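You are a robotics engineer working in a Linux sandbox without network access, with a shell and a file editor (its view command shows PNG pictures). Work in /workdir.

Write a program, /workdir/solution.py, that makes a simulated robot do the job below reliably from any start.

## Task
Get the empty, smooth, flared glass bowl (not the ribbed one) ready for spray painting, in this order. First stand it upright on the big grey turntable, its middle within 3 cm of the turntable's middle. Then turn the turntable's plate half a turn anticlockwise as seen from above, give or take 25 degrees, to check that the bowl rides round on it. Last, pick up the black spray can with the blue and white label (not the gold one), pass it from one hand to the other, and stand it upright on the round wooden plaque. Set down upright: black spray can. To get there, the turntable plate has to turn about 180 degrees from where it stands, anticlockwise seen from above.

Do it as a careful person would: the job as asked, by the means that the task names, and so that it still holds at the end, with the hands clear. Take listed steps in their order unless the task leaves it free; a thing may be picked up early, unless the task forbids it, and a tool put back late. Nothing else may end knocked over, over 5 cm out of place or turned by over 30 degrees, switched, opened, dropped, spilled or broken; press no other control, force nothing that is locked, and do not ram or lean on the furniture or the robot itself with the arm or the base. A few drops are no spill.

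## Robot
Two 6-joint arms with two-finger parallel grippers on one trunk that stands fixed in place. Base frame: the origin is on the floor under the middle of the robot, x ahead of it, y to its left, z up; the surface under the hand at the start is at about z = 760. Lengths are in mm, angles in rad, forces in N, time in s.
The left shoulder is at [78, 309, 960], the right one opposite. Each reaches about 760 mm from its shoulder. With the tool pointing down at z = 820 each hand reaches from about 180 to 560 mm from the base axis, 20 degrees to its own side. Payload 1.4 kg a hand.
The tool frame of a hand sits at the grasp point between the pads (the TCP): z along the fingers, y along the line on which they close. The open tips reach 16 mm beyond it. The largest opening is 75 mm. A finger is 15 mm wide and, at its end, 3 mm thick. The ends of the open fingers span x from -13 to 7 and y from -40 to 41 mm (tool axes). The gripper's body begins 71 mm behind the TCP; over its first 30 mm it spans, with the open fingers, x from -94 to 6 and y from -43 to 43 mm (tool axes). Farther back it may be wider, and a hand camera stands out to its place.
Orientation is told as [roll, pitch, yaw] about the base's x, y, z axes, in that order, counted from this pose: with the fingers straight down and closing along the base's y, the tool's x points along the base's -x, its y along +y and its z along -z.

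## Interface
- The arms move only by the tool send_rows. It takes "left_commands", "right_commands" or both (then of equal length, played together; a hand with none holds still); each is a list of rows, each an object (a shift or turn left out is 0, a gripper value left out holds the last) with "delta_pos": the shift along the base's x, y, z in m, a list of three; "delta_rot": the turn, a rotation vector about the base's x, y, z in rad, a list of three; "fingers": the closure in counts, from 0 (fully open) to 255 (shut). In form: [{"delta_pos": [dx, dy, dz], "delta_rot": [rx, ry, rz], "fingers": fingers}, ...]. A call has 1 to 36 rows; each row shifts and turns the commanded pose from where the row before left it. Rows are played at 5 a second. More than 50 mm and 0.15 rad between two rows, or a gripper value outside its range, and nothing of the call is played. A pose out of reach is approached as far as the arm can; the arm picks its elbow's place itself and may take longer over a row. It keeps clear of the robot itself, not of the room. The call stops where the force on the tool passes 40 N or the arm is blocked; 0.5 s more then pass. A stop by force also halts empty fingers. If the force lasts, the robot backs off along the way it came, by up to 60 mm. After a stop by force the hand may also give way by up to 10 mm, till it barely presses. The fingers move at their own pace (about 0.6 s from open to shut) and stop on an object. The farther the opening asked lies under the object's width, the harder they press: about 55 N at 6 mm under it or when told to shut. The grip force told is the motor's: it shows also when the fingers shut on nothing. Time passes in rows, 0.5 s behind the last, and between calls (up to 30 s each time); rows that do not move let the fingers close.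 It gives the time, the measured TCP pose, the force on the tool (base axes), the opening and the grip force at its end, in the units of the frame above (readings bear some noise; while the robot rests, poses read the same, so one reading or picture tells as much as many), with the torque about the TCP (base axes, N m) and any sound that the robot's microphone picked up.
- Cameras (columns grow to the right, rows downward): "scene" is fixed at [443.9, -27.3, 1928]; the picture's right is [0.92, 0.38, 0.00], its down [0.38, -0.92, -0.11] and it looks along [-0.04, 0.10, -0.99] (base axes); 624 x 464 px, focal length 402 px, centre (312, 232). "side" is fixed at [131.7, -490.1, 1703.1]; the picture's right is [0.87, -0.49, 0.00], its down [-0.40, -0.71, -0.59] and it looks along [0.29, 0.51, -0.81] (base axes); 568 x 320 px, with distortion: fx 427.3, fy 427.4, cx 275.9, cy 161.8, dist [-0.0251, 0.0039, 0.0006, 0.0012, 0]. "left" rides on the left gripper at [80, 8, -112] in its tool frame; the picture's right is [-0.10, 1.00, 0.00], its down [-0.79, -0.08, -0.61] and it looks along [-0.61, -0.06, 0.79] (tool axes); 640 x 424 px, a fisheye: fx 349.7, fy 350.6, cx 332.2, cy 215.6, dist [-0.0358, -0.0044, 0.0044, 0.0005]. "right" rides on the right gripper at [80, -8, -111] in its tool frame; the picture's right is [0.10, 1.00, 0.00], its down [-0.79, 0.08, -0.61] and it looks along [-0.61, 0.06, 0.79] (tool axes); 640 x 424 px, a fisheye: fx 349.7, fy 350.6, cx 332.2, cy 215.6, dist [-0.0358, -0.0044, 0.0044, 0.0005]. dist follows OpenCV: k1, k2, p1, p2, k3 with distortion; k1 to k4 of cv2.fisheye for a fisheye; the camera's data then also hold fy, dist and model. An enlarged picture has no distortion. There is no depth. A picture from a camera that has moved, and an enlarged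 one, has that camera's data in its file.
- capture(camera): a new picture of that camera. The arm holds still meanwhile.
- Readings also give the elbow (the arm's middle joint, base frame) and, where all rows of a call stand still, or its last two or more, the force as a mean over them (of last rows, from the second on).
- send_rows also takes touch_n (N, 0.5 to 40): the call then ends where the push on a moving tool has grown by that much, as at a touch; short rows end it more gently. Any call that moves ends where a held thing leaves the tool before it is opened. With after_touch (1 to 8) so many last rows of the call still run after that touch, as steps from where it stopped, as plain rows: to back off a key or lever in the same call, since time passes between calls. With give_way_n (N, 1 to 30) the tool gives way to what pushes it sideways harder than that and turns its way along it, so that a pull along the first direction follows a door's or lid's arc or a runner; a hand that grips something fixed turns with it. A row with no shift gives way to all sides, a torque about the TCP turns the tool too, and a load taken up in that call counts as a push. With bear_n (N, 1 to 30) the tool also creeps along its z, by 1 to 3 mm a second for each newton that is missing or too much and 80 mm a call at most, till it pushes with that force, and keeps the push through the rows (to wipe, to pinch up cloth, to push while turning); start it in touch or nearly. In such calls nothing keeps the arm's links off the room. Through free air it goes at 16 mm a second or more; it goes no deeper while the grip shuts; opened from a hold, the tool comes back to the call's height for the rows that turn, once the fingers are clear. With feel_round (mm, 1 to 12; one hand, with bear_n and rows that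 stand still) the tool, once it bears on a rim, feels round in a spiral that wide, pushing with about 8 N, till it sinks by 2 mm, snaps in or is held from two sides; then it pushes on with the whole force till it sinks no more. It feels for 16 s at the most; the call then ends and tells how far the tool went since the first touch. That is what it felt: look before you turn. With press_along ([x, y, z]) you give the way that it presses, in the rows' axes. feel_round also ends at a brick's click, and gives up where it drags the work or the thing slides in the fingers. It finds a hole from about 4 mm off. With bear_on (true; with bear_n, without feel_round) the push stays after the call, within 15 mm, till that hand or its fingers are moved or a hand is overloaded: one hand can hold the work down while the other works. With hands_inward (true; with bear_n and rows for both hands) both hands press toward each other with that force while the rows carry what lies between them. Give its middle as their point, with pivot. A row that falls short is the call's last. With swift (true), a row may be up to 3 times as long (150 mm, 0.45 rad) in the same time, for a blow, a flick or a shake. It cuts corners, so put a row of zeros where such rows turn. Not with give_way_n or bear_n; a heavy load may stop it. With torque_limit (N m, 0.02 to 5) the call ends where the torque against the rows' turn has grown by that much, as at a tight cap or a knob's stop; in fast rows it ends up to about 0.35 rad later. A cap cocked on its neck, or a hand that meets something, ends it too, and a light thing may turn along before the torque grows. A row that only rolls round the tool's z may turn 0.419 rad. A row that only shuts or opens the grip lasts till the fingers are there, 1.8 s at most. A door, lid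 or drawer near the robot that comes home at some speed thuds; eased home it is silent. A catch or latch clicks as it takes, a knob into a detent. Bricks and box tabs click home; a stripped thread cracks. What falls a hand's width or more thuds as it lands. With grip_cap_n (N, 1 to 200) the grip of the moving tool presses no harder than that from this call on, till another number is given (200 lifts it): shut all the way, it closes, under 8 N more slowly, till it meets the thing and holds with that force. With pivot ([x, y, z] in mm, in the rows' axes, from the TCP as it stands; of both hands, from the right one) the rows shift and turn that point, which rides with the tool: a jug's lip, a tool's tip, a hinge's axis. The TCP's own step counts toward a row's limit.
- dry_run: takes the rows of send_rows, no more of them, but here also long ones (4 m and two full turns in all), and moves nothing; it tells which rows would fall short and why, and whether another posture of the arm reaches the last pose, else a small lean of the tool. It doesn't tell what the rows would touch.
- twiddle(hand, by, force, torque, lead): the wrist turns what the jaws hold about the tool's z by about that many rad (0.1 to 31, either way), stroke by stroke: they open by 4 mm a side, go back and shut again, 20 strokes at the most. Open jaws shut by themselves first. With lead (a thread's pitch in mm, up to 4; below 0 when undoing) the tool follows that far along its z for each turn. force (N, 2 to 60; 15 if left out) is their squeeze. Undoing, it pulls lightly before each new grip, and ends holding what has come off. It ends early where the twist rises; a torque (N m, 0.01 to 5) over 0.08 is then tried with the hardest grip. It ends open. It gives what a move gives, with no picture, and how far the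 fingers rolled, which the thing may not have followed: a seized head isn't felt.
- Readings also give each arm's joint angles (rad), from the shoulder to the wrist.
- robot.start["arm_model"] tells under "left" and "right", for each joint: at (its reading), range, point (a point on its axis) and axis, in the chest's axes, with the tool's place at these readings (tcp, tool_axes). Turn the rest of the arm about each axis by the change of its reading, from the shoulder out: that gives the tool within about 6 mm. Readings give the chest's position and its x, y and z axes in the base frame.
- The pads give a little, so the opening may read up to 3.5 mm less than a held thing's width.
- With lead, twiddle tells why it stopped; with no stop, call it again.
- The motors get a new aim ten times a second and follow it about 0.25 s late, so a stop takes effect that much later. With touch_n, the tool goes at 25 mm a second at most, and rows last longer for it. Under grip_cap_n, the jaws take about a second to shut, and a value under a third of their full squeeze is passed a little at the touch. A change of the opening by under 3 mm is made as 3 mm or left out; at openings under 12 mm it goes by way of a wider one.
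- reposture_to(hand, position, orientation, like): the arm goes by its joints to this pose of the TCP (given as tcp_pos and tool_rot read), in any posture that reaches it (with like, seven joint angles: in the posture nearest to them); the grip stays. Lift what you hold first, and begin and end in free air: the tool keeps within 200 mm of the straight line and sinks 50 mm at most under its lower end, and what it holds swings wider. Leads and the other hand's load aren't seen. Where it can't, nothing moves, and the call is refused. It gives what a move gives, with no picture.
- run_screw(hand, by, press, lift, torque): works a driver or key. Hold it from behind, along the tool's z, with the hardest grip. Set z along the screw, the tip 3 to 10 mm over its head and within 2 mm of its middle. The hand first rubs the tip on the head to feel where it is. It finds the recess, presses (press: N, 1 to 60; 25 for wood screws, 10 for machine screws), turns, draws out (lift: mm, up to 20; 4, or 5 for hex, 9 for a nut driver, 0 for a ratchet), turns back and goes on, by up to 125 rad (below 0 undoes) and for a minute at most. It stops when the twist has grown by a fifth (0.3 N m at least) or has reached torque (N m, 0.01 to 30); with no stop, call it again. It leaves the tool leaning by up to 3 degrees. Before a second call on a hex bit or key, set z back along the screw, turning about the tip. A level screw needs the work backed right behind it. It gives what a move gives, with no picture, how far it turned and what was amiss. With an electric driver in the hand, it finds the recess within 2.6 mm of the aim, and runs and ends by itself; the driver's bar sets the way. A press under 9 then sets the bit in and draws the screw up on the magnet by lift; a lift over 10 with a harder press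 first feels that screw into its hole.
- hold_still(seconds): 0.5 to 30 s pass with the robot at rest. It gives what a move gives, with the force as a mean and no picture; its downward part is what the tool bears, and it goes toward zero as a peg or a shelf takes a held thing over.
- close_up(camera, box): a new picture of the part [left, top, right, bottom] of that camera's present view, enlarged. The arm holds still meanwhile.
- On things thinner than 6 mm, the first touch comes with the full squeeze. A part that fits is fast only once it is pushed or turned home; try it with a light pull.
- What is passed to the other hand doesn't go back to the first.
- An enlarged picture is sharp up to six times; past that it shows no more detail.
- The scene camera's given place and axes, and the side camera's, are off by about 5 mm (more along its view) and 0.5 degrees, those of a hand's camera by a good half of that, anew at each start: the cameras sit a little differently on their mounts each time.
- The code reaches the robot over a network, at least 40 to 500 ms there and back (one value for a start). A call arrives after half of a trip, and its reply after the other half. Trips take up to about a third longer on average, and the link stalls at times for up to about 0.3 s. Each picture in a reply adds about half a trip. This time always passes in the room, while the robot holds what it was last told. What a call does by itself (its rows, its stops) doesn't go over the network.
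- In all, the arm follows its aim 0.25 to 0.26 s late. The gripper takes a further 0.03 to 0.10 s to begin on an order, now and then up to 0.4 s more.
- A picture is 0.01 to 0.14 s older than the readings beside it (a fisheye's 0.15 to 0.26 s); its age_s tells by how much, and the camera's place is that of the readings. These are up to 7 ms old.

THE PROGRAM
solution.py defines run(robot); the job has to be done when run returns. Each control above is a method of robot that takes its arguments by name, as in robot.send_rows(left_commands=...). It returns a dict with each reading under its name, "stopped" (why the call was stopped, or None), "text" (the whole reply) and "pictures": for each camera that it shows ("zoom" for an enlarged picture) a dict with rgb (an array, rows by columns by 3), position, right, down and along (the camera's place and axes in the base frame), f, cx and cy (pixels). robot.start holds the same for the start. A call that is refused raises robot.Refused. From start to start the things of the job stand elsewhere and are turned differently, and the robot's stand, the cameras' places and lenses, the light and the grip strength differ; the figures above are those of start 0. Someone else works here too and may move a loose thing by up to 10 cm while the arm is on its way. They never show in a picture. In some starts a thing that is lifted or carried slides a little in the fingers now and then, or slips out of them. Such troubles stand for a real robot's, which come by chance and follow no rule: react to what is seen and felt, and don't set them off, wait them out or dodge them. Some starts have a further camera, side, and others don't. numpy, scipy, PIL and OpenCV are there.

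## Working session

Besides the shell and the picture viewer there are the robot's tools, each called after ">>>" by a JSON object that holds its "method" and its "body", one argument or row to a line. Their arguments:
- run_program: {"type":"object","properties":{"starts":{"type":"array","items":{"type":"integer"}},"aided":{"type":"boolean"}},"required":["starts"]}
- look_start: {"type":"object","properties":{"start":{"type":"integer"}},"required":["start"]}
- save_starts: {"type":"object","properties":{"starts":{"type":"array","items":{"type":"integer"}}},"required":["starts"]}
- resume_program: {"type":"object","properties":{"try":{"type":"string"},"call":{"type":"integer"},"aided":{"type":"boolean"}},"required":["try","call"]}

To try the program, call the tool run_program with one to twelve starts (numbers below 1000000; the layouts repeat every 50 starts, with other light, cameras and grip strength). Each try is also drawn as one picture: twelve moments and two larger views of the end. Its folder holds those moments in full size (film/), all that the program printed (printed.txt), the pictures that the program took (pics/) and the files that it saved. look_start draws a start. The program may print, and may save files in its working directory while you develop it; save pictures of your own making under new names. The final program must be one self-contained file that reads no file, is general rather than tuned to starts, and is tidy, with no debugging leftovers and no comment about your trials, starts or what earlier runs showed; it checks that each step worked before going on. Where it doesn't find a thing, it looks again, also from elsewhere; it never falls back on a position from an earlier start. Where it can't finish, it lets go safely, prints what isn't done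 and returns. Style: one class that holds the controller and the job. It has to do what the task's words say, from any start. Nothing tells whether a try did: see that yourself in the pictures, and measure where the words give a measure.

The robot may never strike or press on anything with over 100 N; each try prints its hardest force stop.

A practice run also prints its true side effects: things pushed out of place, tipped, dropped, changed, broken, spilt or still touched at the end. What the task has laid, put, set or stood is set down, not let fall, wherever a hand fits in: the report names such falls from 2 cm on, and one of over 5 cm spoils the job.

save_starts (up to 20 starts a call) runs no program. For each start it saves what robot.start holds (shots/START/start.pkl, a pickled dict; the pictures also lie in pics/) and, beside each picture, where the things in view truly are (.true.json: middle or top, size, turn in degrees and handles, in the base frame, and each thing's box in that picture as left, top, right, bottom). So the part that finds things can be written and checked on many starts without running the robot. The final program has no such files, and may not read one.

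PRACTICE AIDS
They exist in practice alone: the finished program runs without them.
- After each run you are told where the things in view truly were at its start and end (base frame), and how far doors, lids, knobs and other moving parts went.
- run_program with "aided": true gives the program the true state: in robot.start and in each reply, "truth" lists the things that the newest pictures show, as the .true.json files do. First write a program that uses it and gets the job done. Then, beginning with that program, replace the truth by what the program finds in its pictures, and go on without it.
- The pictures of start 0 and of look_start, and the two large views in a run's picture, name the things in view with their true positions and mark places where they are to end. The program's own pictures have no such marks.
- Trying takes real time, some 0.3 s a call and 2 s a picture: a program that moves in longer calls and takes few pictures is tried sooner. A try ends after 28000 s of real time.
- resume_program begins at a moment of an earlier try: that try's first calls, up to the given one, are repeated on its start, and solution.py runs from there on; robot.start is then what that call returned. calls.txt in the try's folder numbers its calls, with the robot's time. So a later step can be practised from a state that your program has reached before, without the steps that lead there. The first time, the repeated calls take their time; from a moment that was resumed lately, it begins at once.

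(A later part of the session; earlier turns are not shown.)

>>> {"method": "run_program", "body": {
  "starts": [120,118,80,116,122,55,127,128,129,130],
  "aided": true
}}

```text
start 120: the program ran to its end; ended at 398 s after 229 calls; force stops 0; side effects: none; picture: runs/034_start120/film.png
truly, at the start (base frame, mm): flared bowl middle [672.0, 20.0, 807.0], turned 11.0 degrees; turntable top [678.0, -192.0, 786.0], turned -90.0 degrees; turntable plate middle [678.0, -192.0, 782.0], turned to 0.0 degrees (shut 0.0, open 360.0); black spray paint can middle [384.0, 286.0, 873.0], turned -44.0 degrees; round wooden plaque middle [419.0, -210.0, 766.0], turned 33.0 degrees; black can trigger middle [362.0, 307.0, 960.0], turned to -0.0 degrees (shut 0.0, open 17.0)
truly, at the end (base frame, mm): flared bowl middle [679.0, -191.0, 833.0], turned -171.0 degrees; turntable top [678.0, -192.0, 786.0], turned 89.0 degrees; turntable plate middle [678.0, -192.0, 782.0], turned to 179.1 degrees (shut 0.0, open 360.0); black spray paint can middle [424.0, -205.0, 885.0], turned -105.0 degrees; round wooden plaque middle [419.0, -210.0, 766.0], turned 33.0 degrees
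truly, parts that move: turntable plate turns from 0 (shut) to 360 (open) degrees: 0 at the start, 0 to 179.2 on the way, 179.1 at the end; black can trigger turns from 0 (shut) to 17 (open) degrees: -0 at the start, -0 to -0 on the way, -0 at the end; wire stand turns from 0 (shut) to 60 (open) degrees: -0 at the start, -0 to -0 on the way, -0 at the end; outlet switch turns from -14 (shut) to 14 (open) degrees: 14 at the start, 14 to 14 on the way, 14 at the end; glue gun trigger turns from 0 (shut) to 18 (open) degrees: -0 at the start, -0 to -0 on the way, -0 at the end; loaded glue stick slides from 0 (shut) to 100 (open) mm: 30 at the start, 30 to 30 on the way, 30 at the end
Done.

start 118: the program ran to its end; ended at 402 s after 215 calls; force stops 0; side effects: none; picture: runs/034_start118/film.png
truly, at the start (base frame, mm): flared bowl middle [587.0, 60.0, 807.0], turned -8.0 degrees; turntable top [628.0, -242.0, 786.0], turned -90.0 degrees; turntable plate middle [628.0, -242.0, 782.0], turned to 0.0 degrees (shut 0.0, open 360.0); black spray paint can middle [382.0, 77.0, 873.0], turned 129.0 degrees; round wooden plaque middle [423.0, -135.0, 766.0], turned -22.0 degrees; black can trigger middle [401.0, 53.0, 960.0], turned to -0.0 degrees (shut 0.0, open 17.0); ribbed bowl middle [638.0, 302.0, 804.0], turned -90.0 degrees; bag of wooden balls middle [646.0, 322.0, 776.0], its own corners [[580.0, 280.0, 774.0], [643.0, 245.0, 770.0], [707.0, 353.0, 802.0], [643.0, 389.0, 805.0]], 86% lying open
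truly, at the end (base frame, mm): flared bowl middle [622.0, -237.0, 833.0], turned 152.0 degrees; turntable top [628.0, -242.0, 786.0], turned 90.0 degrees; turntable plate middle [628.0, -242.0, 782.0], turned to 180.0 degrees (shut 0.0, open 360.0); black spray paint can middle [422.0, -124.0, 885.0], turned 122.0 degrees; round wooden plaque middle [423.0, -135.0, 766.0], turned -22.0 degrees
truly, parts that move: turntable plate turns from 0 (shut) to 360 (open) degrees: 0 at the start, 0 to 181.7 on the way, 180 at the end; black can trigger turns from 0 (shut) to 17 (open) degrees: -0 at the start, -0 to -0 on the way, -0 at the end; outlet switch turns from -14 (shut) to 14 (open) degrees: 14 at the start, 14 to 14 on the way, 14 at the end; loaded glue stick slides from 0 (shut) to 100 (open) mm: 30 at the start, 30 to 30 on the way, 30 at the end; wire stand turns from 0 (shut) to 60 (open) degrees: -0 at the start, -0 to -0 on the way, -0 at the end; glue gun trigger turns from 0 (shut) to 18 (open) degrees: -0 at the start, -0 to -0 on the way, -0 at the end
Done.

start 80: the program ran to its end; ended at 234 s after 113 calls; force stops 0; side effects: none; picture: runs/034_start80/film.png
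truly, at the start (base frame, mm): flared bowl middle [586.0, 167.0, 807.0], turned 109.0 degrees; turntable top [628.0, -142.0, 786.0], turned -90.0 degrees; turntable plate middle [628.0, -142.0, 782.0], turned to 0.0 degrees (shut 0.0, open 360.0); black spray paint can middle [403.0, 289.0, 873.0], turned -11.0 degrees; round wooden plaque middle [421.0, -46.0, 766.0], turned 87.0 degrees; black can trigger middle [373.0, 295.0, 960.0], turned to -0.0 degrees (shut 0.0, open 17.0); ribbed bowl middle [638.0, 402.0, 804.0], turned -90.0 degrees
truly, at the end (base frame, mm): flared bowl middle [482.0, -32.0, 814.0], turned 103.0 degrees; turntable top [628.0, -142.0, 786.0], turned -90.0 degrees; turntable plate middle [628.0, -142.0, 782.0], turned to 0.0 degrees (shut 0.0, open 360.0); black spray paint can middle [403.0, 289.0, 873.0], turned -11.0 degrees; round wooden plaque middle [399.0, -57.0, 766.0], turned 90.0 degrees; black can trigger middle [373.0, 295.0, 960.0], turned to -0.0 degrees (shut 0.0, open 17.0)
truly, parts that move: turntable plate turns from 0 (shut) to 360 (open) degrees: 0 at the start, 0 to 0 on the way, 0 at the end; black can trigger turns from 0 (shut) to 17 (open) degrees: -0 at the start, -0 to -0 on the way, -0 at the end; outlet switch turns from -14 (shut) to 14 (open) degrees: 14 at the start, 14 to 14 on the way, 14 at the end; wire stand turns from 0 (shut) to 60 (open) degrees: -0 at the start, -0 to -0 on the way, -0 at the end; glue gun trigger turns from 0 (shut) to 18 (open) degrees: -0 at the start, -0 to -0 on the way, -0 at the end; loaded glue stick slides from 0 (shut) to 100 (open) mm: 30 at the start, 30 to 30 on the way, 30 at the end
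Setback: the right arm was stopped: stopped in row 8 (right hand): the held thing left the tool; the commanded pose is now the measured one.
Setback: the bowl is not where it was seen.
Setback: the bowl is not where it was seen.
Setback: the bowl is not where it was seen.
Setback: the bowl is not where it was seen.
Not done: the bowl is not on the turntable's middle; the plate has not made its half turn; the can is not passed over and stood on the plaque.

start 116: the program ran to its end; ended at 476 s after 275 calls; force stops 0; side effects: none; picture: runs/034_start116/film.png
truly, at the start (base frame, mm): flared bowl middle [706.0, 71.0, 807.0], turned -88.0 degrees; turntable top [728.0, -242.0, 786.0], turned -90.0 degrees; turntable plate middle [728.0, -242.0, 782.0], turned to 0.0 degrees (shut 0.0, open 360.0); black spray paint can middle [426.0, 194.0, 873.0], turned -51.0 degrees; round wooden plaque middle [484.0, -209.0, 766.0], turned 172.0 degrees
truly, at the end (base frame, mm): flared bowl middle [733.0, -241.0, 833.0], turned 90.0 degrees; turntable top [728.0, -242.0, 786.0], turned 88.0 degrees; turntable plate middle [728.0, -242.0, 782.0], turned to 178.4 degrees (shut 0.0, open 360.0); black spray paint can middle [480.0, -206.0, 885.0], turned -89.0 degrees; round wooden plaque middle [484.0, -209.0, 766.0], turned 172.0 degrees
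truly, parts that move: turntable plate turns from 0 (shut) to 360 (open) degrees: 0 at the start, -0.1 to 178.4 on the way, 178.4 at the end; black can trigger turns from 0 (shut) to 17 (open) degrees: -0 at the start, -0 to -0 on the way, -0 at the end; outlet switch turns from -14 (shut) to 14 (open) degrees: 14 at the start, 14 to 14 on the way, 14 at the end; wire stand turns from 0 (shut) to 60 (open) degrees: -0 at the start, -0 to -0 on the way, -0 at the end; glue gun trigger turns from 0 (shut) to 18 (open) degrees: -0 at the start, -0 to -0 on the way, -0 at the end; loaded glue stick slides from 0 (shut) to 100 (open) mm: 30 at the start, 30 to 30 on the way, 30 at the end
Done.

start 122: the program ran to its end; ended at 393 s after 228 calls; force stops 0; side effects: none; picture: runs/034_start122/film.png
truly, at the start (base frame, mm): flared bowl middle [631.0, 90.0, 807.0], turned 108.0 degrees; turntable top [628.0, -142.0, 786.0], turned -90.0 degrees; turntable plate middle [628.0, -142.0, 782.0], turned to 0.0 degrees (shut 0.0, open 360.0); black spray paint can middle [458.0, 262.0, 873.0], turned 115.0 degrees; round wooden plaque middle [392.0, 87.0, 766.0], turned -17.0 degrees; black can trigger middle [471.0, 234.0, 960.0], turned to -0.0 degrees (shut 0.0, open 17.0)
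truly, at the end (base frame, mm): flared bowl middle [627.0, -139.0, 833.0], turned -74.0 degrees; turntable top [628.0, -142.0, 786.0], turned 89.0 degrees; turntable plate middle [628.0, -142.0, 782.0], turned to 179.1 degrees (shut 0.0, open 360.0); black spray paint can middle [389.0, 88.0, 885.0], turned 76.0 degrees; round wooden plaque middle [392.0, 87.0, 766.0], turned -17.0 degrees
truly, parts that move: turntable plate turns from 0 (shut) to 360 (open) degrees: 0 at the start, 0 to 179.1 on the way, 179.1 at the end; black can trigger turns from 0 (shut) to 17 (open) degrees: -0 at the start, -0 to -0 on the way, -0 at the end; wire stand turns from 0 (shut) to 60 (open) degrees: -0 at the start, -0 to -0 on the way, -0 at the end; glue gun trigger turns from 0 (shut) to 18 (open) degrees: -0 at the start, -0 to -0 on the way, -0 at the end; loaded glue stick slides from 0 (shut) to 100 (open) mm: 30 at the start, 30 to 30 on the way, 30 at the end; outlet switch turns from -14 (shut) to 14 (open) degrees: 14 at the start, 14 to 14 on the way, 14 at the end
Done.

start 55: the program ran to its end; ended at 685 s after 382 calls; force stops 0; side effects: none; picture: runs/034_start55/film.png
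truly, at the start (base frame, mm): flared bowl middle [726.0, -56.0, 807.0], turned 149.0 degrees; turntable top [556.0, -191.0, 786.0], turned -135.0 degrees; turntable plate middle [556.0, -191.0, 782.0], turned to 0.0 degrees (shut 0.0, open 360.0); black spray paint can middle [551.0, 271.0, 873.0], turned 36.0 degrees; round wooden plaque middle [343.0, -47.0, 766.0], turned 117.0 degrees; sanding block middle [255.0, -375.0, 775.0], turned -60.0 degrees; black can trigger middle [526.0, 253.0, 960.0], turned to -0.0 degrees (shut 0.0, open 17.0); outlet switch middle [397.0, -412.0, 798.0], turned to 14.0 degrees (shut -14.0, open 14.0); art brush middle [233.0, -445.0, 764.0], turned -47.0 degrees; glue gun plug middle [453.0, -467.0, 801.0], turned -135.0 degrees; art brush middle [209.0, -470.0, 764.0], turned -43.0 degrees
truly, at the end (base frame, mm): flared bowl middle [557.0, -194.0, 833.0], turned -27.0 degrees; turntable top [556.0, -191.0, 786.0], turned 44.0 degrees; turntable plate middle [556.0, -191.0, 782.0], turned to 179.3 degrees (shut 0.0, open 360.0); black spray paint can middle [347.0, -47.0, 885.0], turned -46.0 degrees; round wooden plaque middle [344.0, -47.0, 766.0], turned 117.0 degrees; brush pot middle [226.0, -594.0, 809.0], turned -135.0 degrees; art brush middle [209.0, -470.0, 764.0], turned -43.0 degrees; art brush middle [233.0, -445.0, 764.0], turned -47.0 degrees; desk fan vanes middle [466.0, -685.0, 1025.0], turned to 0.0 degrees (shut 0.0, open 180.0); sanding block middle [255.0, -375.0, 775.0], turned -60.0 degrees; lid middle [149.0, -926.0, 979.0], turned -125.0 degrees; outlet switch middle [397.0, -412.0, 798.0], turned to 14.0 degrees (shut -14.0, open 14.0); glue gun plug middle [453.0, -467.0, 801.0], turned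 -135.0 degrees; desk fan middle [459.0, -726.0, 959.0], turned 170.0 degrees; wood stain tin middle [149.0, -926.0, 918.0], turned -125.0 degrees
truly, parts that move: turntable plate turns from 0 (shut) to 360 (open) degrees: 0 at the start, -5.9 to 180.4 on the way, 179.3 at the end; black can trigger turns from 0 (shut) to 17 (open) degrees: -0 at the start, -0 to -0 on the way, -0 at the end; outlet switch turns from -14 (shut) to 14 (open) degrees: 14 at the start, 14 to 14 on the way, 14 at the end; desk fan vanes turns from 0 (shut) to 180 (open) degrees: 0 at the start, 0 to 0 on the way, 0 at the end; desk fan speed dial turns from 0 (shut) to 120 (open) degrees: 0 at the start, 0 to 0 on the way, 0 at the end; loaded glue stick slides from 0 (shut) to 100 (open) mm: 30 at the start, 30 to 30 on the way, 30 at the end; wire stand turns from 0 (shut) to 60 (open) degrees: -0 at the start, -0 to -0 on the way, -0 at the end; glue gun trigger turns from 0 (shut) to 18 (open) degrees: -0 at the start, -0 to -0 on the way, -0 at the end
Setback: the right arm was stopped: stopped in row 11 (right hand): the arm was blocked; the commanded pose is now the measured one.
Setback: the right arm was stopped: stopped in row 11 (right hand): the arm was blocked; the commanded pose is now the measured one.
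Setback: the right arm was stopped: stopped in row 4 (right hand): the arm was blocked; the commanded pose is now the measured one.
Setback: the right hand cannot bring the can to the plaque.
Done.

start 127: the program ran to its end; ended at 489 s after 280 calls; force stops 0; side effects: none; picture: runs/034_start127/film.png
truly, at the start (base frame, mm): flared bowl middle [602.0, 151.0, 807.0], turned -106.0 degrees; turntable top [628.0, -142.0, 786.0], turned -90.0 degrees; turntable plate middle [628.0, -142.0, 782.0], turned to 0.0 degrees (shut 0.0, open 360.0); black spray paint can middle [349.0, 341.0, 873.0], turned 147.0 degrees; round wooden plaque middle [454.0, -78.0, 766.0], turned -179.0 degrees; black can trigger middle [375.0, 324.0, 960.0], turned to -0.0 degrees (shut 0.0, open 17.0); ribbed bowl middle [638.0, 402.0, 804.0], turned -90.0 degrees; bag of wooden balls middle [646.0, 422.0, 776.0], its own corners [[580.0, 380.0, 774.0], [643.0, 345.0, 770.0], [707.0, 453.0, 802.0], [643.0, 489.0, 805.0]], 86% lying open
truly, at the end (base frame, mm): flared bowl middle [631.0, -138.0, 833.0], turned 73.0 degrees; turntable top [628.0, -142.0, 786.0], turned 91.0 degrees; turntable plate middle [628.0, -142.0, 782.0], turned to 181.1 degrees (shut 0.0, open 360.0); black spray paint can middle [448.0, -80.0, 886.0], turned 91.0 degrees; round wooden plaque middle [454.0, -78.0, 766.0], turned -179.0 degrees
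truly, parts that move: turntable plate turns from 0 (shut) to 360 (open) degrees: 0 at the start, -0.4 to 181.1 on the way, 181.1 at the end; black can trigger turns from 0 (shut) to 17 (open) degrees: -0 at the start, -0 to -0 on the way, -0 at the end; wire stand turns from 0 (shut) to 60 (open) degrees: -0 at the start, -0 to -0 on the way, -0 at the end; glue gun trigger turns from 0 (shut) to 18 (open) degrees: -0 at the start, -0 to -0 on the way, -0 at the end; loaded glue stick slides from 0 (shut) to 100 (open) mm: 30 at the start, 30 to 30 on the way, 30 at the end; outlet switch turns from -14 (shut) to 14 (open) degrees: 14 at the start, 14 to 14 on the way, 14 at the end
Done.

start 128: the program ran to its end; ended at 492 s after 224 calls; force stops 0; side effects: none; picture: runs/034_start128/film.png
truly, at the start (base frame, mm): flared bowl middle [676.0, 86.0, 807.0], turned -89.0 degrees; turntable top [628.0, -242.0, 786.0], turned -90.0 degrees; turntable plate middle [628.0, -242.0, 782.0], turned to 0.0 degrees (shut 0.0, open 360.0); black spray paint can middle [306.0, 215.0, 873.0], turned 29.0 degrees; round wooden plaque middle [351.0, -136.0, 766.0], turned -63.0 degrees; black can trigger middle [279.0, 200.0, 960.0], turned to -0.0 degrees (shut 0.0, open 17.0); ribbed bowl middle [638.0, 302.0, 804.0], turned -90.0 degrees; bag of wooden balls middle [646.0, 322.0, 776.0], its own corners [[580.0, 280.0, 774.0], [643.0, 245.0, 770.0], [707.0, 353.0, 802.0], [643.0, 389.0, 805.0]], 86% lying open
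truly, at the end (base frame, mm): flared bowl middle [632.0, -245.0, 833.0], turned 95.0 degrees; turntable top [628.0, -242.0, 786.0], turned 91.0 degrees; turntable plate middle [628.0, -242.0, 782.0], turned to 181.2 degrees (shut 0.0, open 360.0); black spray paint can middle [354.0, -138.0, 885.0], turned -72.0 degrees; round wooden plaque middle [351.0, -136.0, 766.0], turned -63.0 degrees
truly, parts that move: turntable plate turns from 0 (shut) to 360 (open) degrees: 0 at the start, -0.2 to 181.5 on the way, 181.2 at the end; black can trigger turns from 0 (shut) to 17 (open) degrees: -0 at the start, -0 to -0 on the way, -0 at the end; outlet switch turns from -14 (shut) to 14 (open) degrees: 14 at the start, 14 to 14 on the way, 14 at the end; wire stand turns from 0 (shut) to 60 (open) degrees: -0 at the start, -0 to -0 on the way, -0 at the end; glue gun trigger turns from 0 (shut) to 18 (open) degrees: -0 at the start, -0 to -0 on the way, -0 at the end; loaded glue stick slides from 0 (shut) to 100 (open) mm: 30 at the start, 30 to 30 on the way, 30 at the end
Done.

start 129: the program ran to its end; ended at 450 s after 223 calls; force stops 0; side effects: none; picture: runs/034_start129/film.png
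truly, at the start (base frame, mm): flared bowl middle [522.0, 124.0, 807.0], turned -91.0 degrees; turntable top [578.0, -192.0, 786.0], turned -90.0 degrees; turntable plate middle [578.0, -192.0, 782.0], turned to 0.0 degrees (shut 0.0, open 360.0); black spray paint can middle [327.0, 182.0, 873.0], turned 101.0 degrees; round wooden plaque middle [333.0, -11.0, 766.0], turned 45.0 degrees; black can trigger middle [333.0, 152.0, 960.0], turned to -0.0 degrees (shut 0.0, open 17.0); ribbed bowl middle [588.0, 352.0, 804.0], turned -90.0 degrees; bag of wooden balls middle [596.0, 372.0, 776.0], its own corners [[530.0, 330.0, 774.0], [593.0, 295.0, 770.0], [657.0, 403.0, 802.0], [593.0, 439.0, 805.0]], 86% lying open
truly, at the end (base frame, mm): flared bowl middle [577.0, -192.0, 833.0], turned 90.0 degrees; turntable top [578.0, -192.0, 786.0], turned 92.0 degrees; turntable plate middle [578.0, -192.0, 782.0], turned to 181.5 degrees (shut 0.0, open 360.0); black spray paint can middle [328.0, -11.0, 885.0], turned 61.0 degrees; round wooden plaque middle [333.0, -11.0, 766.0], turned 45.0 degrees
truly, parts that move: turntable plate turns from 0 (shut) to 360 (open) degrees: 0 at the start, -1.4 to 181.6 on the way, 181.5 at the end; black can trigger turns from 0 (shut) to 17 (open) degrees: -0 at the start, -0 to -0 on the way, -0 at the end; wire stand turns from 0 (shut) to 60 (open) degrees: -0 at the start, -0 to -0 on the way, -0 at the end; glue gun trigger turns from 0 (shut) to 18 (open) degrees: -0 at the start, -0 to -0 on the way, -0 at the end; loaded glue stick slides from 0 (shut) to 100 (open) mm: 30 at the start, 30 to 30 on the way, 30 at the end; outlet switch turns from -14 (shut) to 14 (open) degrees: 14 at the start, 14 to 14 on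 the way, 14 at the end
Done.

start 130: the program ran to its end; ended at 419 s after 229 calls; force stops 0; side effects: none; picture: runs/034_start130/film.png
truly, at the start (base frame, mm): flared bowl middle [586.0, 167.0, 807.0], turned 109.0 degrees; turntable top [628.0, -142.0, 786.0], turned -90.0 degrees; turntable plate middle [628.0, -142.0, 782.0], turned to 0.0 degrees (shut 0.0, open 360.0); black spray paint can middle [403.0, 289.0, 873.0], turned -11.0 degrees; round wooden plaque middle [421.0, -46.0, 766.0], turned 87.0 degrees; black can trigger middle [373.0, 295.0, 960.0], turned to -0.0 degrees (shut 0.0, open 17.0)
truly, at the end (base frame, mm): flared bowl middle [629.0, -140.0, 833.0], turned -73.0 degrees; turntable top [628.0, -142.0, 786.0], turned 89.0 degrees; turntable plate middle [628.0, -142.0, 782.0], turned to 178.9 degrees (shut 0.0, open 360.0); black spray paint can middle [411.0, -35.0, 885.0], turned -64.0 degrees; round wooden plaque middle [421.0, -46.0, 766.0], turned 87.0 degrees
truly, parts that move: turntable plate turns from 0 (shut) to 360 (open) degrees: 0 at the start, 0 to 178.9 on the way, 178.9 at the end; black can trigger turns from 0 (shut) to 17 (open) degrees: -0 at the start, -0 to -0 on the way, -0 at the end; outlet switch turns from -14 (shut) to 14 (open) degrees: 14 at the start, 14 to 14 on the way, 14 at the end; wire stand turns from 0 (shut) to 60 (open) degrees: -0 at the start, -0 to -0 on the way, -0 at the end; glue gun trigger turns from 0 (shut) to 18 (open) degrees: -0 at the start, -0 to -0 on the way, -0 at the end; loaded glue stick slides from 0 (shut) to 100 (open) mm: 30 at the start, 30 to 30 on the way, 30 at the end
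Setback: the right hand cannot bring the can to the plaque.
Done.
```

```bash
cd /workdir; sed -n '/PLACE_BOWL/,$p' runs/034_start80/log.txt | cut -c1-210 | head -110
```

```text
#26 t67 PLACE_BOWL
#26 t67 TAKE right bowl [-72.4 -32.6  81. ]z[ 5.3  3.1 -7.9]
#27 t69   r 5r f65 at [ 143. -529. 1114.] moved [-0.1  0.8 -0.2] [ 0.3 -0.4 -0.1] B0.0/-0.1 F [ 1.  0. -1.] w 56.0  
#27 t69 ANCHOR30 right [-0.1  0.3  1.2] [-0.1 -0.1 -0.3] 0.06
#28 t76   r 30r  at [543. -17. 964.] miss [-2.1 -1.3 -3.7] [-0.5  0.5 -0.1] B0.0/0.7 F [-7. -6. -1.] w 56.0  
#29 t78   r 7r  at [474. 111. 908.] moved [-69.  128.3 -56.7] [7.1 5.4 7.2] B0.0/0.4 F [ 0. -1.  2.] w 56.0  
#31 t79 SIGHT right bowl sup 0.69 change [ 3.7 -3.2 -0.1] [-0.9  1.  -0.2] err [ -1.  -13.8  -7.1] [-2.9  0.5  0.6] | vs true [ -3.5 -10.3   0. ] tilt 0.0/0 z760.0
#32 t81   r 1r  at [472. 115. 906.] miss [ 1.   0.5 -1.1] [-0.3  0.2  0. ] B0.0/1.4 F [ 4.  4. -1.] w 56.0  
#33 t83   r 9r  at [485. 123. 886.] miss [-2.  -0.5  2.7] [ 0.2 -0.2 -0.2] B0.0/0.8 F [-3. -2.  0.] w 56.0  
#35 t84 SIGHT right bowl sup 0.72 change [-2.4  1.9 -0.4] [-0.  -0.2  0.2] err [ -3.4 -11.8  -7.6] [-2.9  0.3  0.7] | vs true [ -3.5 -10.3   0. ] tilt 0.0/0 z760.0
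#36 t86   r 1r  at [490. 122. 881.] miss [-0.  -0.5 -2.7] [-0.2 -0.1 -0.2] B0.0/-0.1 F [-5. -3. -0.] w 56.0  
#37 t87   r 1r  at [491. 123. 888.] miss [1.1 1.4 3.7] [0.3 0.  0.3] B0.0/0.3 F [ 2.  2. -2.] w 56.0  
#38 t88   r 1r  at [490. 122. 884.] miss [-0.1  0.5  0. ] [-0.2 -0.1 -0.1] B0.0/0.5 F [ 4.  3. -0.] w 56.0  
#39 t91   r 11r  at [513. 136. 851.] miss [-1.1  0.8  2.3] [ 0.1 -0.2  0. ] B0.0/0.2 F [-6. -4.  1.] w 56.0  
#41 t92 SIGHT right bowl sup 0.80 change [ 0.2 -0.6 -0.2] [-0.1  0.7 -0. ] err [ -3.9 -11.8  -8.1] [-2.9  1.   0.7] | vs true [ -3.5 -10.3   0. ] tilt 0.0/0 z760.0
#42 t94   r 5r f255 at [513. 136. 850.] moved [-0.1 -0.3 -0.9] [-0.2  0.2 -0. ] B0.0/0.7 F [-4. -4.  1.] w 3.8  
#42 t94 LIFT right
#43 t96   r 7r  at [514. 136. 852.] miss [1.2 0.5 2.3] [ 0.3 -0.4  0.2] B4.7/4.6 F [ 3.  3. -2.] w 3.8  
#44 t99   r 11r  at [511. 134. 864.] miss [ -2.1  -2.  -10.4] [-0.8  0.6 -0. ] B4.7/4.5 F [-0.  0. -5.] w 3.9  
#45 t101   r 4r  at [512. 134. 867.] miss [-1.4 -1.8 -7.1] [-0.8  0.6  0.1] B4.7/4.9 F [-0. -1. -4.] w 3.9  
#46 t102   r 4r  at [512. 134. 866.] miss [-0.9 -2.  -8.4] [-0.5  0.6 -0. ] B4.7/4.5 F [ 3.  3. -3.] w 3.9  
#48 t103 LOAD right bowl sup 0.69 change [ 2.1  2.2 -2. ] [ 1.1  0.2 -0. ] | vs true [-0.9 -7.1  1. ] tilt 1.0/1 z771.0
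#49 t106   r 4r  at [510. 132. 867.] miss [-0.6 -2.6 -9.1] [-0.5  0.8 -0.1] B4.7/4.5 F [ 5.  4. -4.] w 3.9  
#50 t107   r 4r  at [510. 132. 868.] miss [-0.7 -2.8 -8.4] [-0.5  0.8 -0.1] B4.7/4.6 F [ 6.  6. -4.] w 3.9  
#51 t109   r 4r  at [508. 133. 869.] miss [-2.2 -2.  -7.1] [-0.5  0.9  0.2] B4.7/4.9 F [ 3.  2. -4.] w 3.9  
#51 t109 DELIVER right plate
#53 t109 INSPECT plate sup 0.90 at [ 622.4 -152.   786. ] | vs true [ -5.6 -10.    0. ] tilt 0.0/None z0
#53 t109 BRING right [ 622.4 -152.1  786. ]z[ 0.  0. 10.]
#54 t113   r 13r  at [469.  60. 878.] miss [-2.2  0.5 -4.8] [-0.4  0.5  0.3] B4.7/4.6 F [ 4.  3. -4.] w 3.8  
#56 t114 LOAD right bowl sup 0.74 change [ 1.5  0.3 -1. ] [-0.1 -0.1  0. ] | vs true [ 1.9 -8.6  0.2] tilt 1.6/3 z777.0
#57 t118   r 13r  at [433. -15. 895.] miss [-2.3  1.  -2.7] [-0.2  0.4  0.3] B4.7/4.7 F [-0.  1. -4.] w 3.8  
#59 t119 LOAD right bowl sup 0.68 change [-3.9 -3.9  3.5] [-1.3  0.   0. ] | vs true [ -2.8 -11.1   2.1] tilt 2.4/3 z797.0
#60 t122   r 13r  at [430. -61. 936.] miss [26.2 28.4 27.1] [ 3.6 -5.8  0.6] B0.0/-0.1 F [-0. -0.  0.] w 0.0 the right arm was stopped: stopped in row 8 (right hand): the held thing left the tool; the commanded
#60 t122 SAY Setback: the right arm was stopped: stopped in row 8 (right hand): the held thing left the tool; the commanded pose is now the measured one.
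#61 t124   r 5r f65 at [430. -61. 936.] moved [ 0.  -0.1  0.1] [0. 0. 0.] B0.0/0.0 F [-0.  0.  0.] w 55.8  
#62 t126   r 5r  at [430. -61. 936.] miss [0.1 0.  0.1] [0. 0. 0.] B0.0/0.0 F [-0.  0. -0.] w 55.8  
#63 t130   r 14r  at [384. -80. 991.] miss [1.4 0.5 0.9] [-0.1 -0.1  0.1] B0.0/-0.1 F [ 1. -2. -2.] w 55.8  
#63 t130 ANCHOR30 right [-1.8 -0.3  2.3] [ 0.3 -0.2 -0.3] 0.12
#64 t135   r 25r  at [ 143. -531. 1112.] miss [ 1.5  1.5 -0.1] [-0.  -0.1  0. ] B0.0/-0.2 F [ 2. -0. -1.] w 55.8  
#64 t135 ANCHOR11 right [-2.3  0.   3.1] [-0.5 -0.1  0.1] 0.40
#64 t135 SURVEY
#66 t135 INSPECT plate sup 0.85 at [ 622.4 -152.1  786. ] | vs true [ -5.6 -10.1   0. ] tilt 0.0/None z0
#67 t135 INSPECT can sup 0.65 at [401.4 279.4 760. ] | vs true [-1.6 -9.6  0.5] tilt 0.0/0 z760.0 dyaw -1
#68 t135 INSPECT plaque sup 0.37 at [401.1 -69.3 760. ] | vs true [  2.1 -12.3   0. ] tilt 0.0/0 z760.0
#69 t135 INSPECT plaque sup 0.76 at [394.2 -67.9 760. ] | vs true [ -4.8 -10.9   0. ] tilt 0.0/0 z760.0
#70 t135 INSPECT bowl sup 0.73 at [485.2 -40.2 760. ] | vs true [ 3.2 -8.2 -7. ] tilt 0.0/12 z746.0
#71 t135 TURN 0.0 true 0.0 left 3
#71 t135 PLACE_BOWL
#71 t135 TAKE right bowl [-79.  -8.  81.]z[ 6.2  0.  -7.9]
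#71 t135 ANCHOR30 right [-2.3  0.   3.1] [-0.5 -0.1  0.1] 0.15
#72 t147   r 31r  at [363. -16. 899.] miss [ 0.4 -1.  -1.6] [-0.2  0.3 -0.1] B0.0/0.7 F [2. 2. 1.] w 55.8  
#74 t148 SIGHT right bowl sup 0.33 REJECTED change [ 0.3  0.4 -0. ] [ 0.1 -0.  -0.1] err [ -1.8 -12.3  -0.6] [-2.6 -0.3  1.1] | vs true [ 3.2 -8.2 -7. ] tilt 0.0/12 z746.0
#74 t148 SAY Setback: the bowl is not where it was seen.
#75 t150   r 5r  at [363. -16. 899.] miss [-0.1  0.  -0.1] [0.  0.  0.1] B0.0/0.8 F [ 1. -0.  0.] w 55.8  
#76 t154   r 14r  at [316.  -8. 956.] miss [-0.3  0.2 -2.1] [-0.7  0.2  0.2] B0.0/0.6 F [ 0. -1. -3.] w 55.8  
#76 t154 ANCHOR30 right [-0.4  0.9  6.8] [ 1.1 -0.8 -0.2] 0.30
#77 t160   r 29r  at [ 142. -532. 1114.] miss [0.  0.9 1.7] [-0.3 -0.1  0.1] B0.0/-0.3 F [ 1.  0. -0.] w 55.8  
#77 t160 ANCHOR11 right [-0.8  1.6 -1.8] [ 0.4 -0.2 -0.3] 0.33
#77 t160 SURVEY
#79 t160 INSPECT plate sup 0.87 at [ 622.4 -152.2  786. ] | vs true [ -5.6 -10.2   0. ] tilt 0.0/None z0
#80 t160 INSPECT can sup 0.66 at [401.3 279.4 760. ] | vs true [-1.6 -9.6  0.5] tilt 0.0/0 z760.0 dyaw -2
#81 t160 INSPECT plaque sup 0.76 at [394.2 -67.9 760. ] | vs true [ -4.8 -10.9   0. ] tilt 0.0/0 z760.0
#82 t160 INSPECT bowl sup 0.71 at [485.2 -40.2 760. ] | vs true [ 3.2 -8.2 -7. ] tilt 0.0/12 z746.0
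#83 t160 TURN 0.0 true 0.0 left 3
#83 t160 PLACE_BOWL
#83 t160 TAKE right bowl [-79.  -8.  81.]z[ 6.2  0.  -7.9]
#83 t160 ANCHOR30 right [-0.8  1.6 -1.8] [ 0.4 -0.2 -0.3] 0.12
#84 t171   r 30r  at [364. -13. 902.] miss [1.4 2.  1.5] [ 0.2  0.  -0.1] B0.0/0.7 F [-2. -2.  1.] w 55.8  
#86 t172 SIGHT right bowl sup 0.34 REJECTED change [0. 0. 0.] [0. 0. 0.] err [ -1.8 -12.3  -0.7] [-2.6 -0.3  1.1] | vs true [ 3.2 -8.2 -7. ] tilt 0.0/12 z746.0
#86 t172 SAY Setback: the bowl is not where it was seen.
#87 t174   r 5r  at [364. -13. 902.] miss [0.  0.1 0. ] [0. 0. 0.] B0.0/0.7 F [-1. -3. -0.] w 55.8  
#88 t178   r 14r  at [317.  -6. 956.] miss [ 0.2 -0.9 -4.2] [-0.7  0.5  0.3] B0.0/0.9 F [ 0. -1. -4.] w 55.8  
#88 t178 ANCHOR30 right [-0.6  1.7  7.5] [ 1.1 -1.  -0.3] 0.34
#89 t184   r 29r  at [ 142. -533. 1114.] miss [ 0.  -0.3  1.8] [-0.5 -0.  -0.1] B0.0/-0.7 F [ 1.  2. -3.] w 55.8  
#89 t184 ANCHOR11 right [-0.8  2.8 -1.9] [ 0.6 -0.3 -0.1] 0.41
#89 t184 SURVEY
#91 t184 INSPECT plate sup 0.86 at [ 622.4 -152.1  786. ] | vs true [ -5.6 -10.1   0. ] tilt 0.0/None z0
#92 t184 INSPECT can sup 0.64 at [401.5 279.4 760. ] | vs true [-1.5 -9.6  0.5] tilt 0.0/0 z760.0 dyaw -2
#93 t184 INSPECT plaque sup 0.77 at [394.2 -67.9 760. ] | vs true [ -4.8 -10.9   0. ] tilt 0.0/0 z760.0
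#94 t184 INSPECT bowl sup 0.71 at [485.2 -40.1 760. ] | vs true [ 3.2 -8.1 -7. ] tilt 0.0/12 z746.0
#95 t184 TURN 0.0 true 0.0 left 3
#95 t184 PLACE_BOWL
#95 t184 TAKE right bowl [-79.  -8.  81.]z[ 6.2  0.  -7.9]
#95 t184 ANCHOR30 right [-0.8  2.8 -1.9] [ 0.6 -0.3 -0.1] 0.15
#96 t196   r 33r  at [361. -15. 901.] miss [-1.4  0.   0.7] [-0.   0.1  0. ] B0.0/0.6 F [-1. -3.  1.] w 55.8  
#98 t196 SIGHT right bowl sup 0.35 REJECTED change [-0.  -0.1 -0. ] [-0.  0. -0.] err [ -1.8 -12.3  -0.6] [-2.6 -0.3  1.1] | vs true [ 3.2 -8.1 -7. ] tilt 0.0/12 z746.0
#98 t196 SAY Setback: the bowl is not where it was seen.
#99 t199   r 5r  at [361. -15. 901.] miss [-0.1  0.1 -0.1] [-0.   0.1  0. ] B0.0/0.7 F [-0. -0.  1.] w 55.8  
#100 t202   r 14r  at [315.  -7. 956.] miss [ 0.4  0.6 -4. ] [-0.2  0.1  0.3] B0.0/0.6 F [ 1.  0. -2.] w 55.8  
#100 t202 ANCHOR30 right [-0.3  0.8  8. ] [ 0.8 -0.6 -0.3] 0.31
#101 t209   r 29r  at [ 142. -531. 1111.] miss [-0.1  1.2 -1. ] [-0.1  0.   0.1] B0.0/-0.6 F [-1. -2.  0.] w 55.8  
#101 t209 ANCHOR11 right [-0.7  1.3  1. ] [ 0.2 -0.3 -0.3] 0.25
#101 t209 SURVEY
#103 t209 INSPECT plate sup 0.85 at [ 622.4 -152.3  786. ] | vs true [ -5.6 -10.3   0. ] tilt 0.0/None z0
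#104 t209 INSPECT can sup 0.65 at [401.5 279.4 760. ] | vs true [-1.5 -9.6  0.5] tilt 0.0/0 z760.0 dyaw -1
#105 t209 INSPECT plaque sup 0.78 at [394.2 -67.9 760. ] | vs true [ -4.8 -10.9   0. ] tilt 0.0/0 z760.0
#106 t209 INSPECT bowl sup 0.71 at [485.2 -40.2 760. ] | vs true [ 3.2 -8.2 -7. ] tilt 0.0/12 z746.0
#107 t209 TURN 0.0 true 0.0 left 3
#107 t209 PLACE_BOWL
#107 t209 TAKE right bowl [-79.  -8.  81.]z[ 6.2  0.  -7.9]
#107 t209 ANCHOR30 right [-0.7  1.3  1. ] [ 0.2 -0.3 -0.3] 0.09
#108 t220   r 31r  at [362. -14. 900.] miss [-0.4  0.7 -0.7] [-0.   0.1  0. ] B0.0/0.5 F [-0. -2.  1.] w 55.8  
#110 t221 SIGHT right bowl sup 0.34 REJECTED change [-0.1  0.1 -0.1] [-0. -0.  0.] err [ -1.8 -12.3  -0.6] [-2.6 -0.3  1.1] | vs true [ 3.2 -8.2 -7. ] tilt 0.0/12 z746.0
#110 t221 SAY Setback: the bowl is not where it was seen.
#111 t223   r 5r  at [362. -14. 900.] miss [ 0.   0.  -0.1] [0. 0. 0.] B0.0/0.5 F [ 1. -1.  2.] w 55.8  
#112 t227   r 14r  at [315.  -6. 955.] miss [ 0.1  0.4 -3.4] [-0.6  0.4  0.3] B0.0/0.8 F [ 1.  0. -2.] w 55.8  
#112 t227 ANCHOR30 right [-0.6  0.2  7.5] [ 1.  -0.9 -0.3] 0.32
#113 t234   r 29r  at [ 142. -532. 1112.] miss [ 0.5  0.8 -0.7] [-0.3 -0.   0.2] B0.0/-1.0 F [ 1. -1.  1.] w 55.8  
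#113 t234 ANCHOR11 right [-1.3  1.7  0.6] [ 0.4 -0.3 -0.4] 0.33
#113 t234 TURN 0.0 true 0.0 left 3
```

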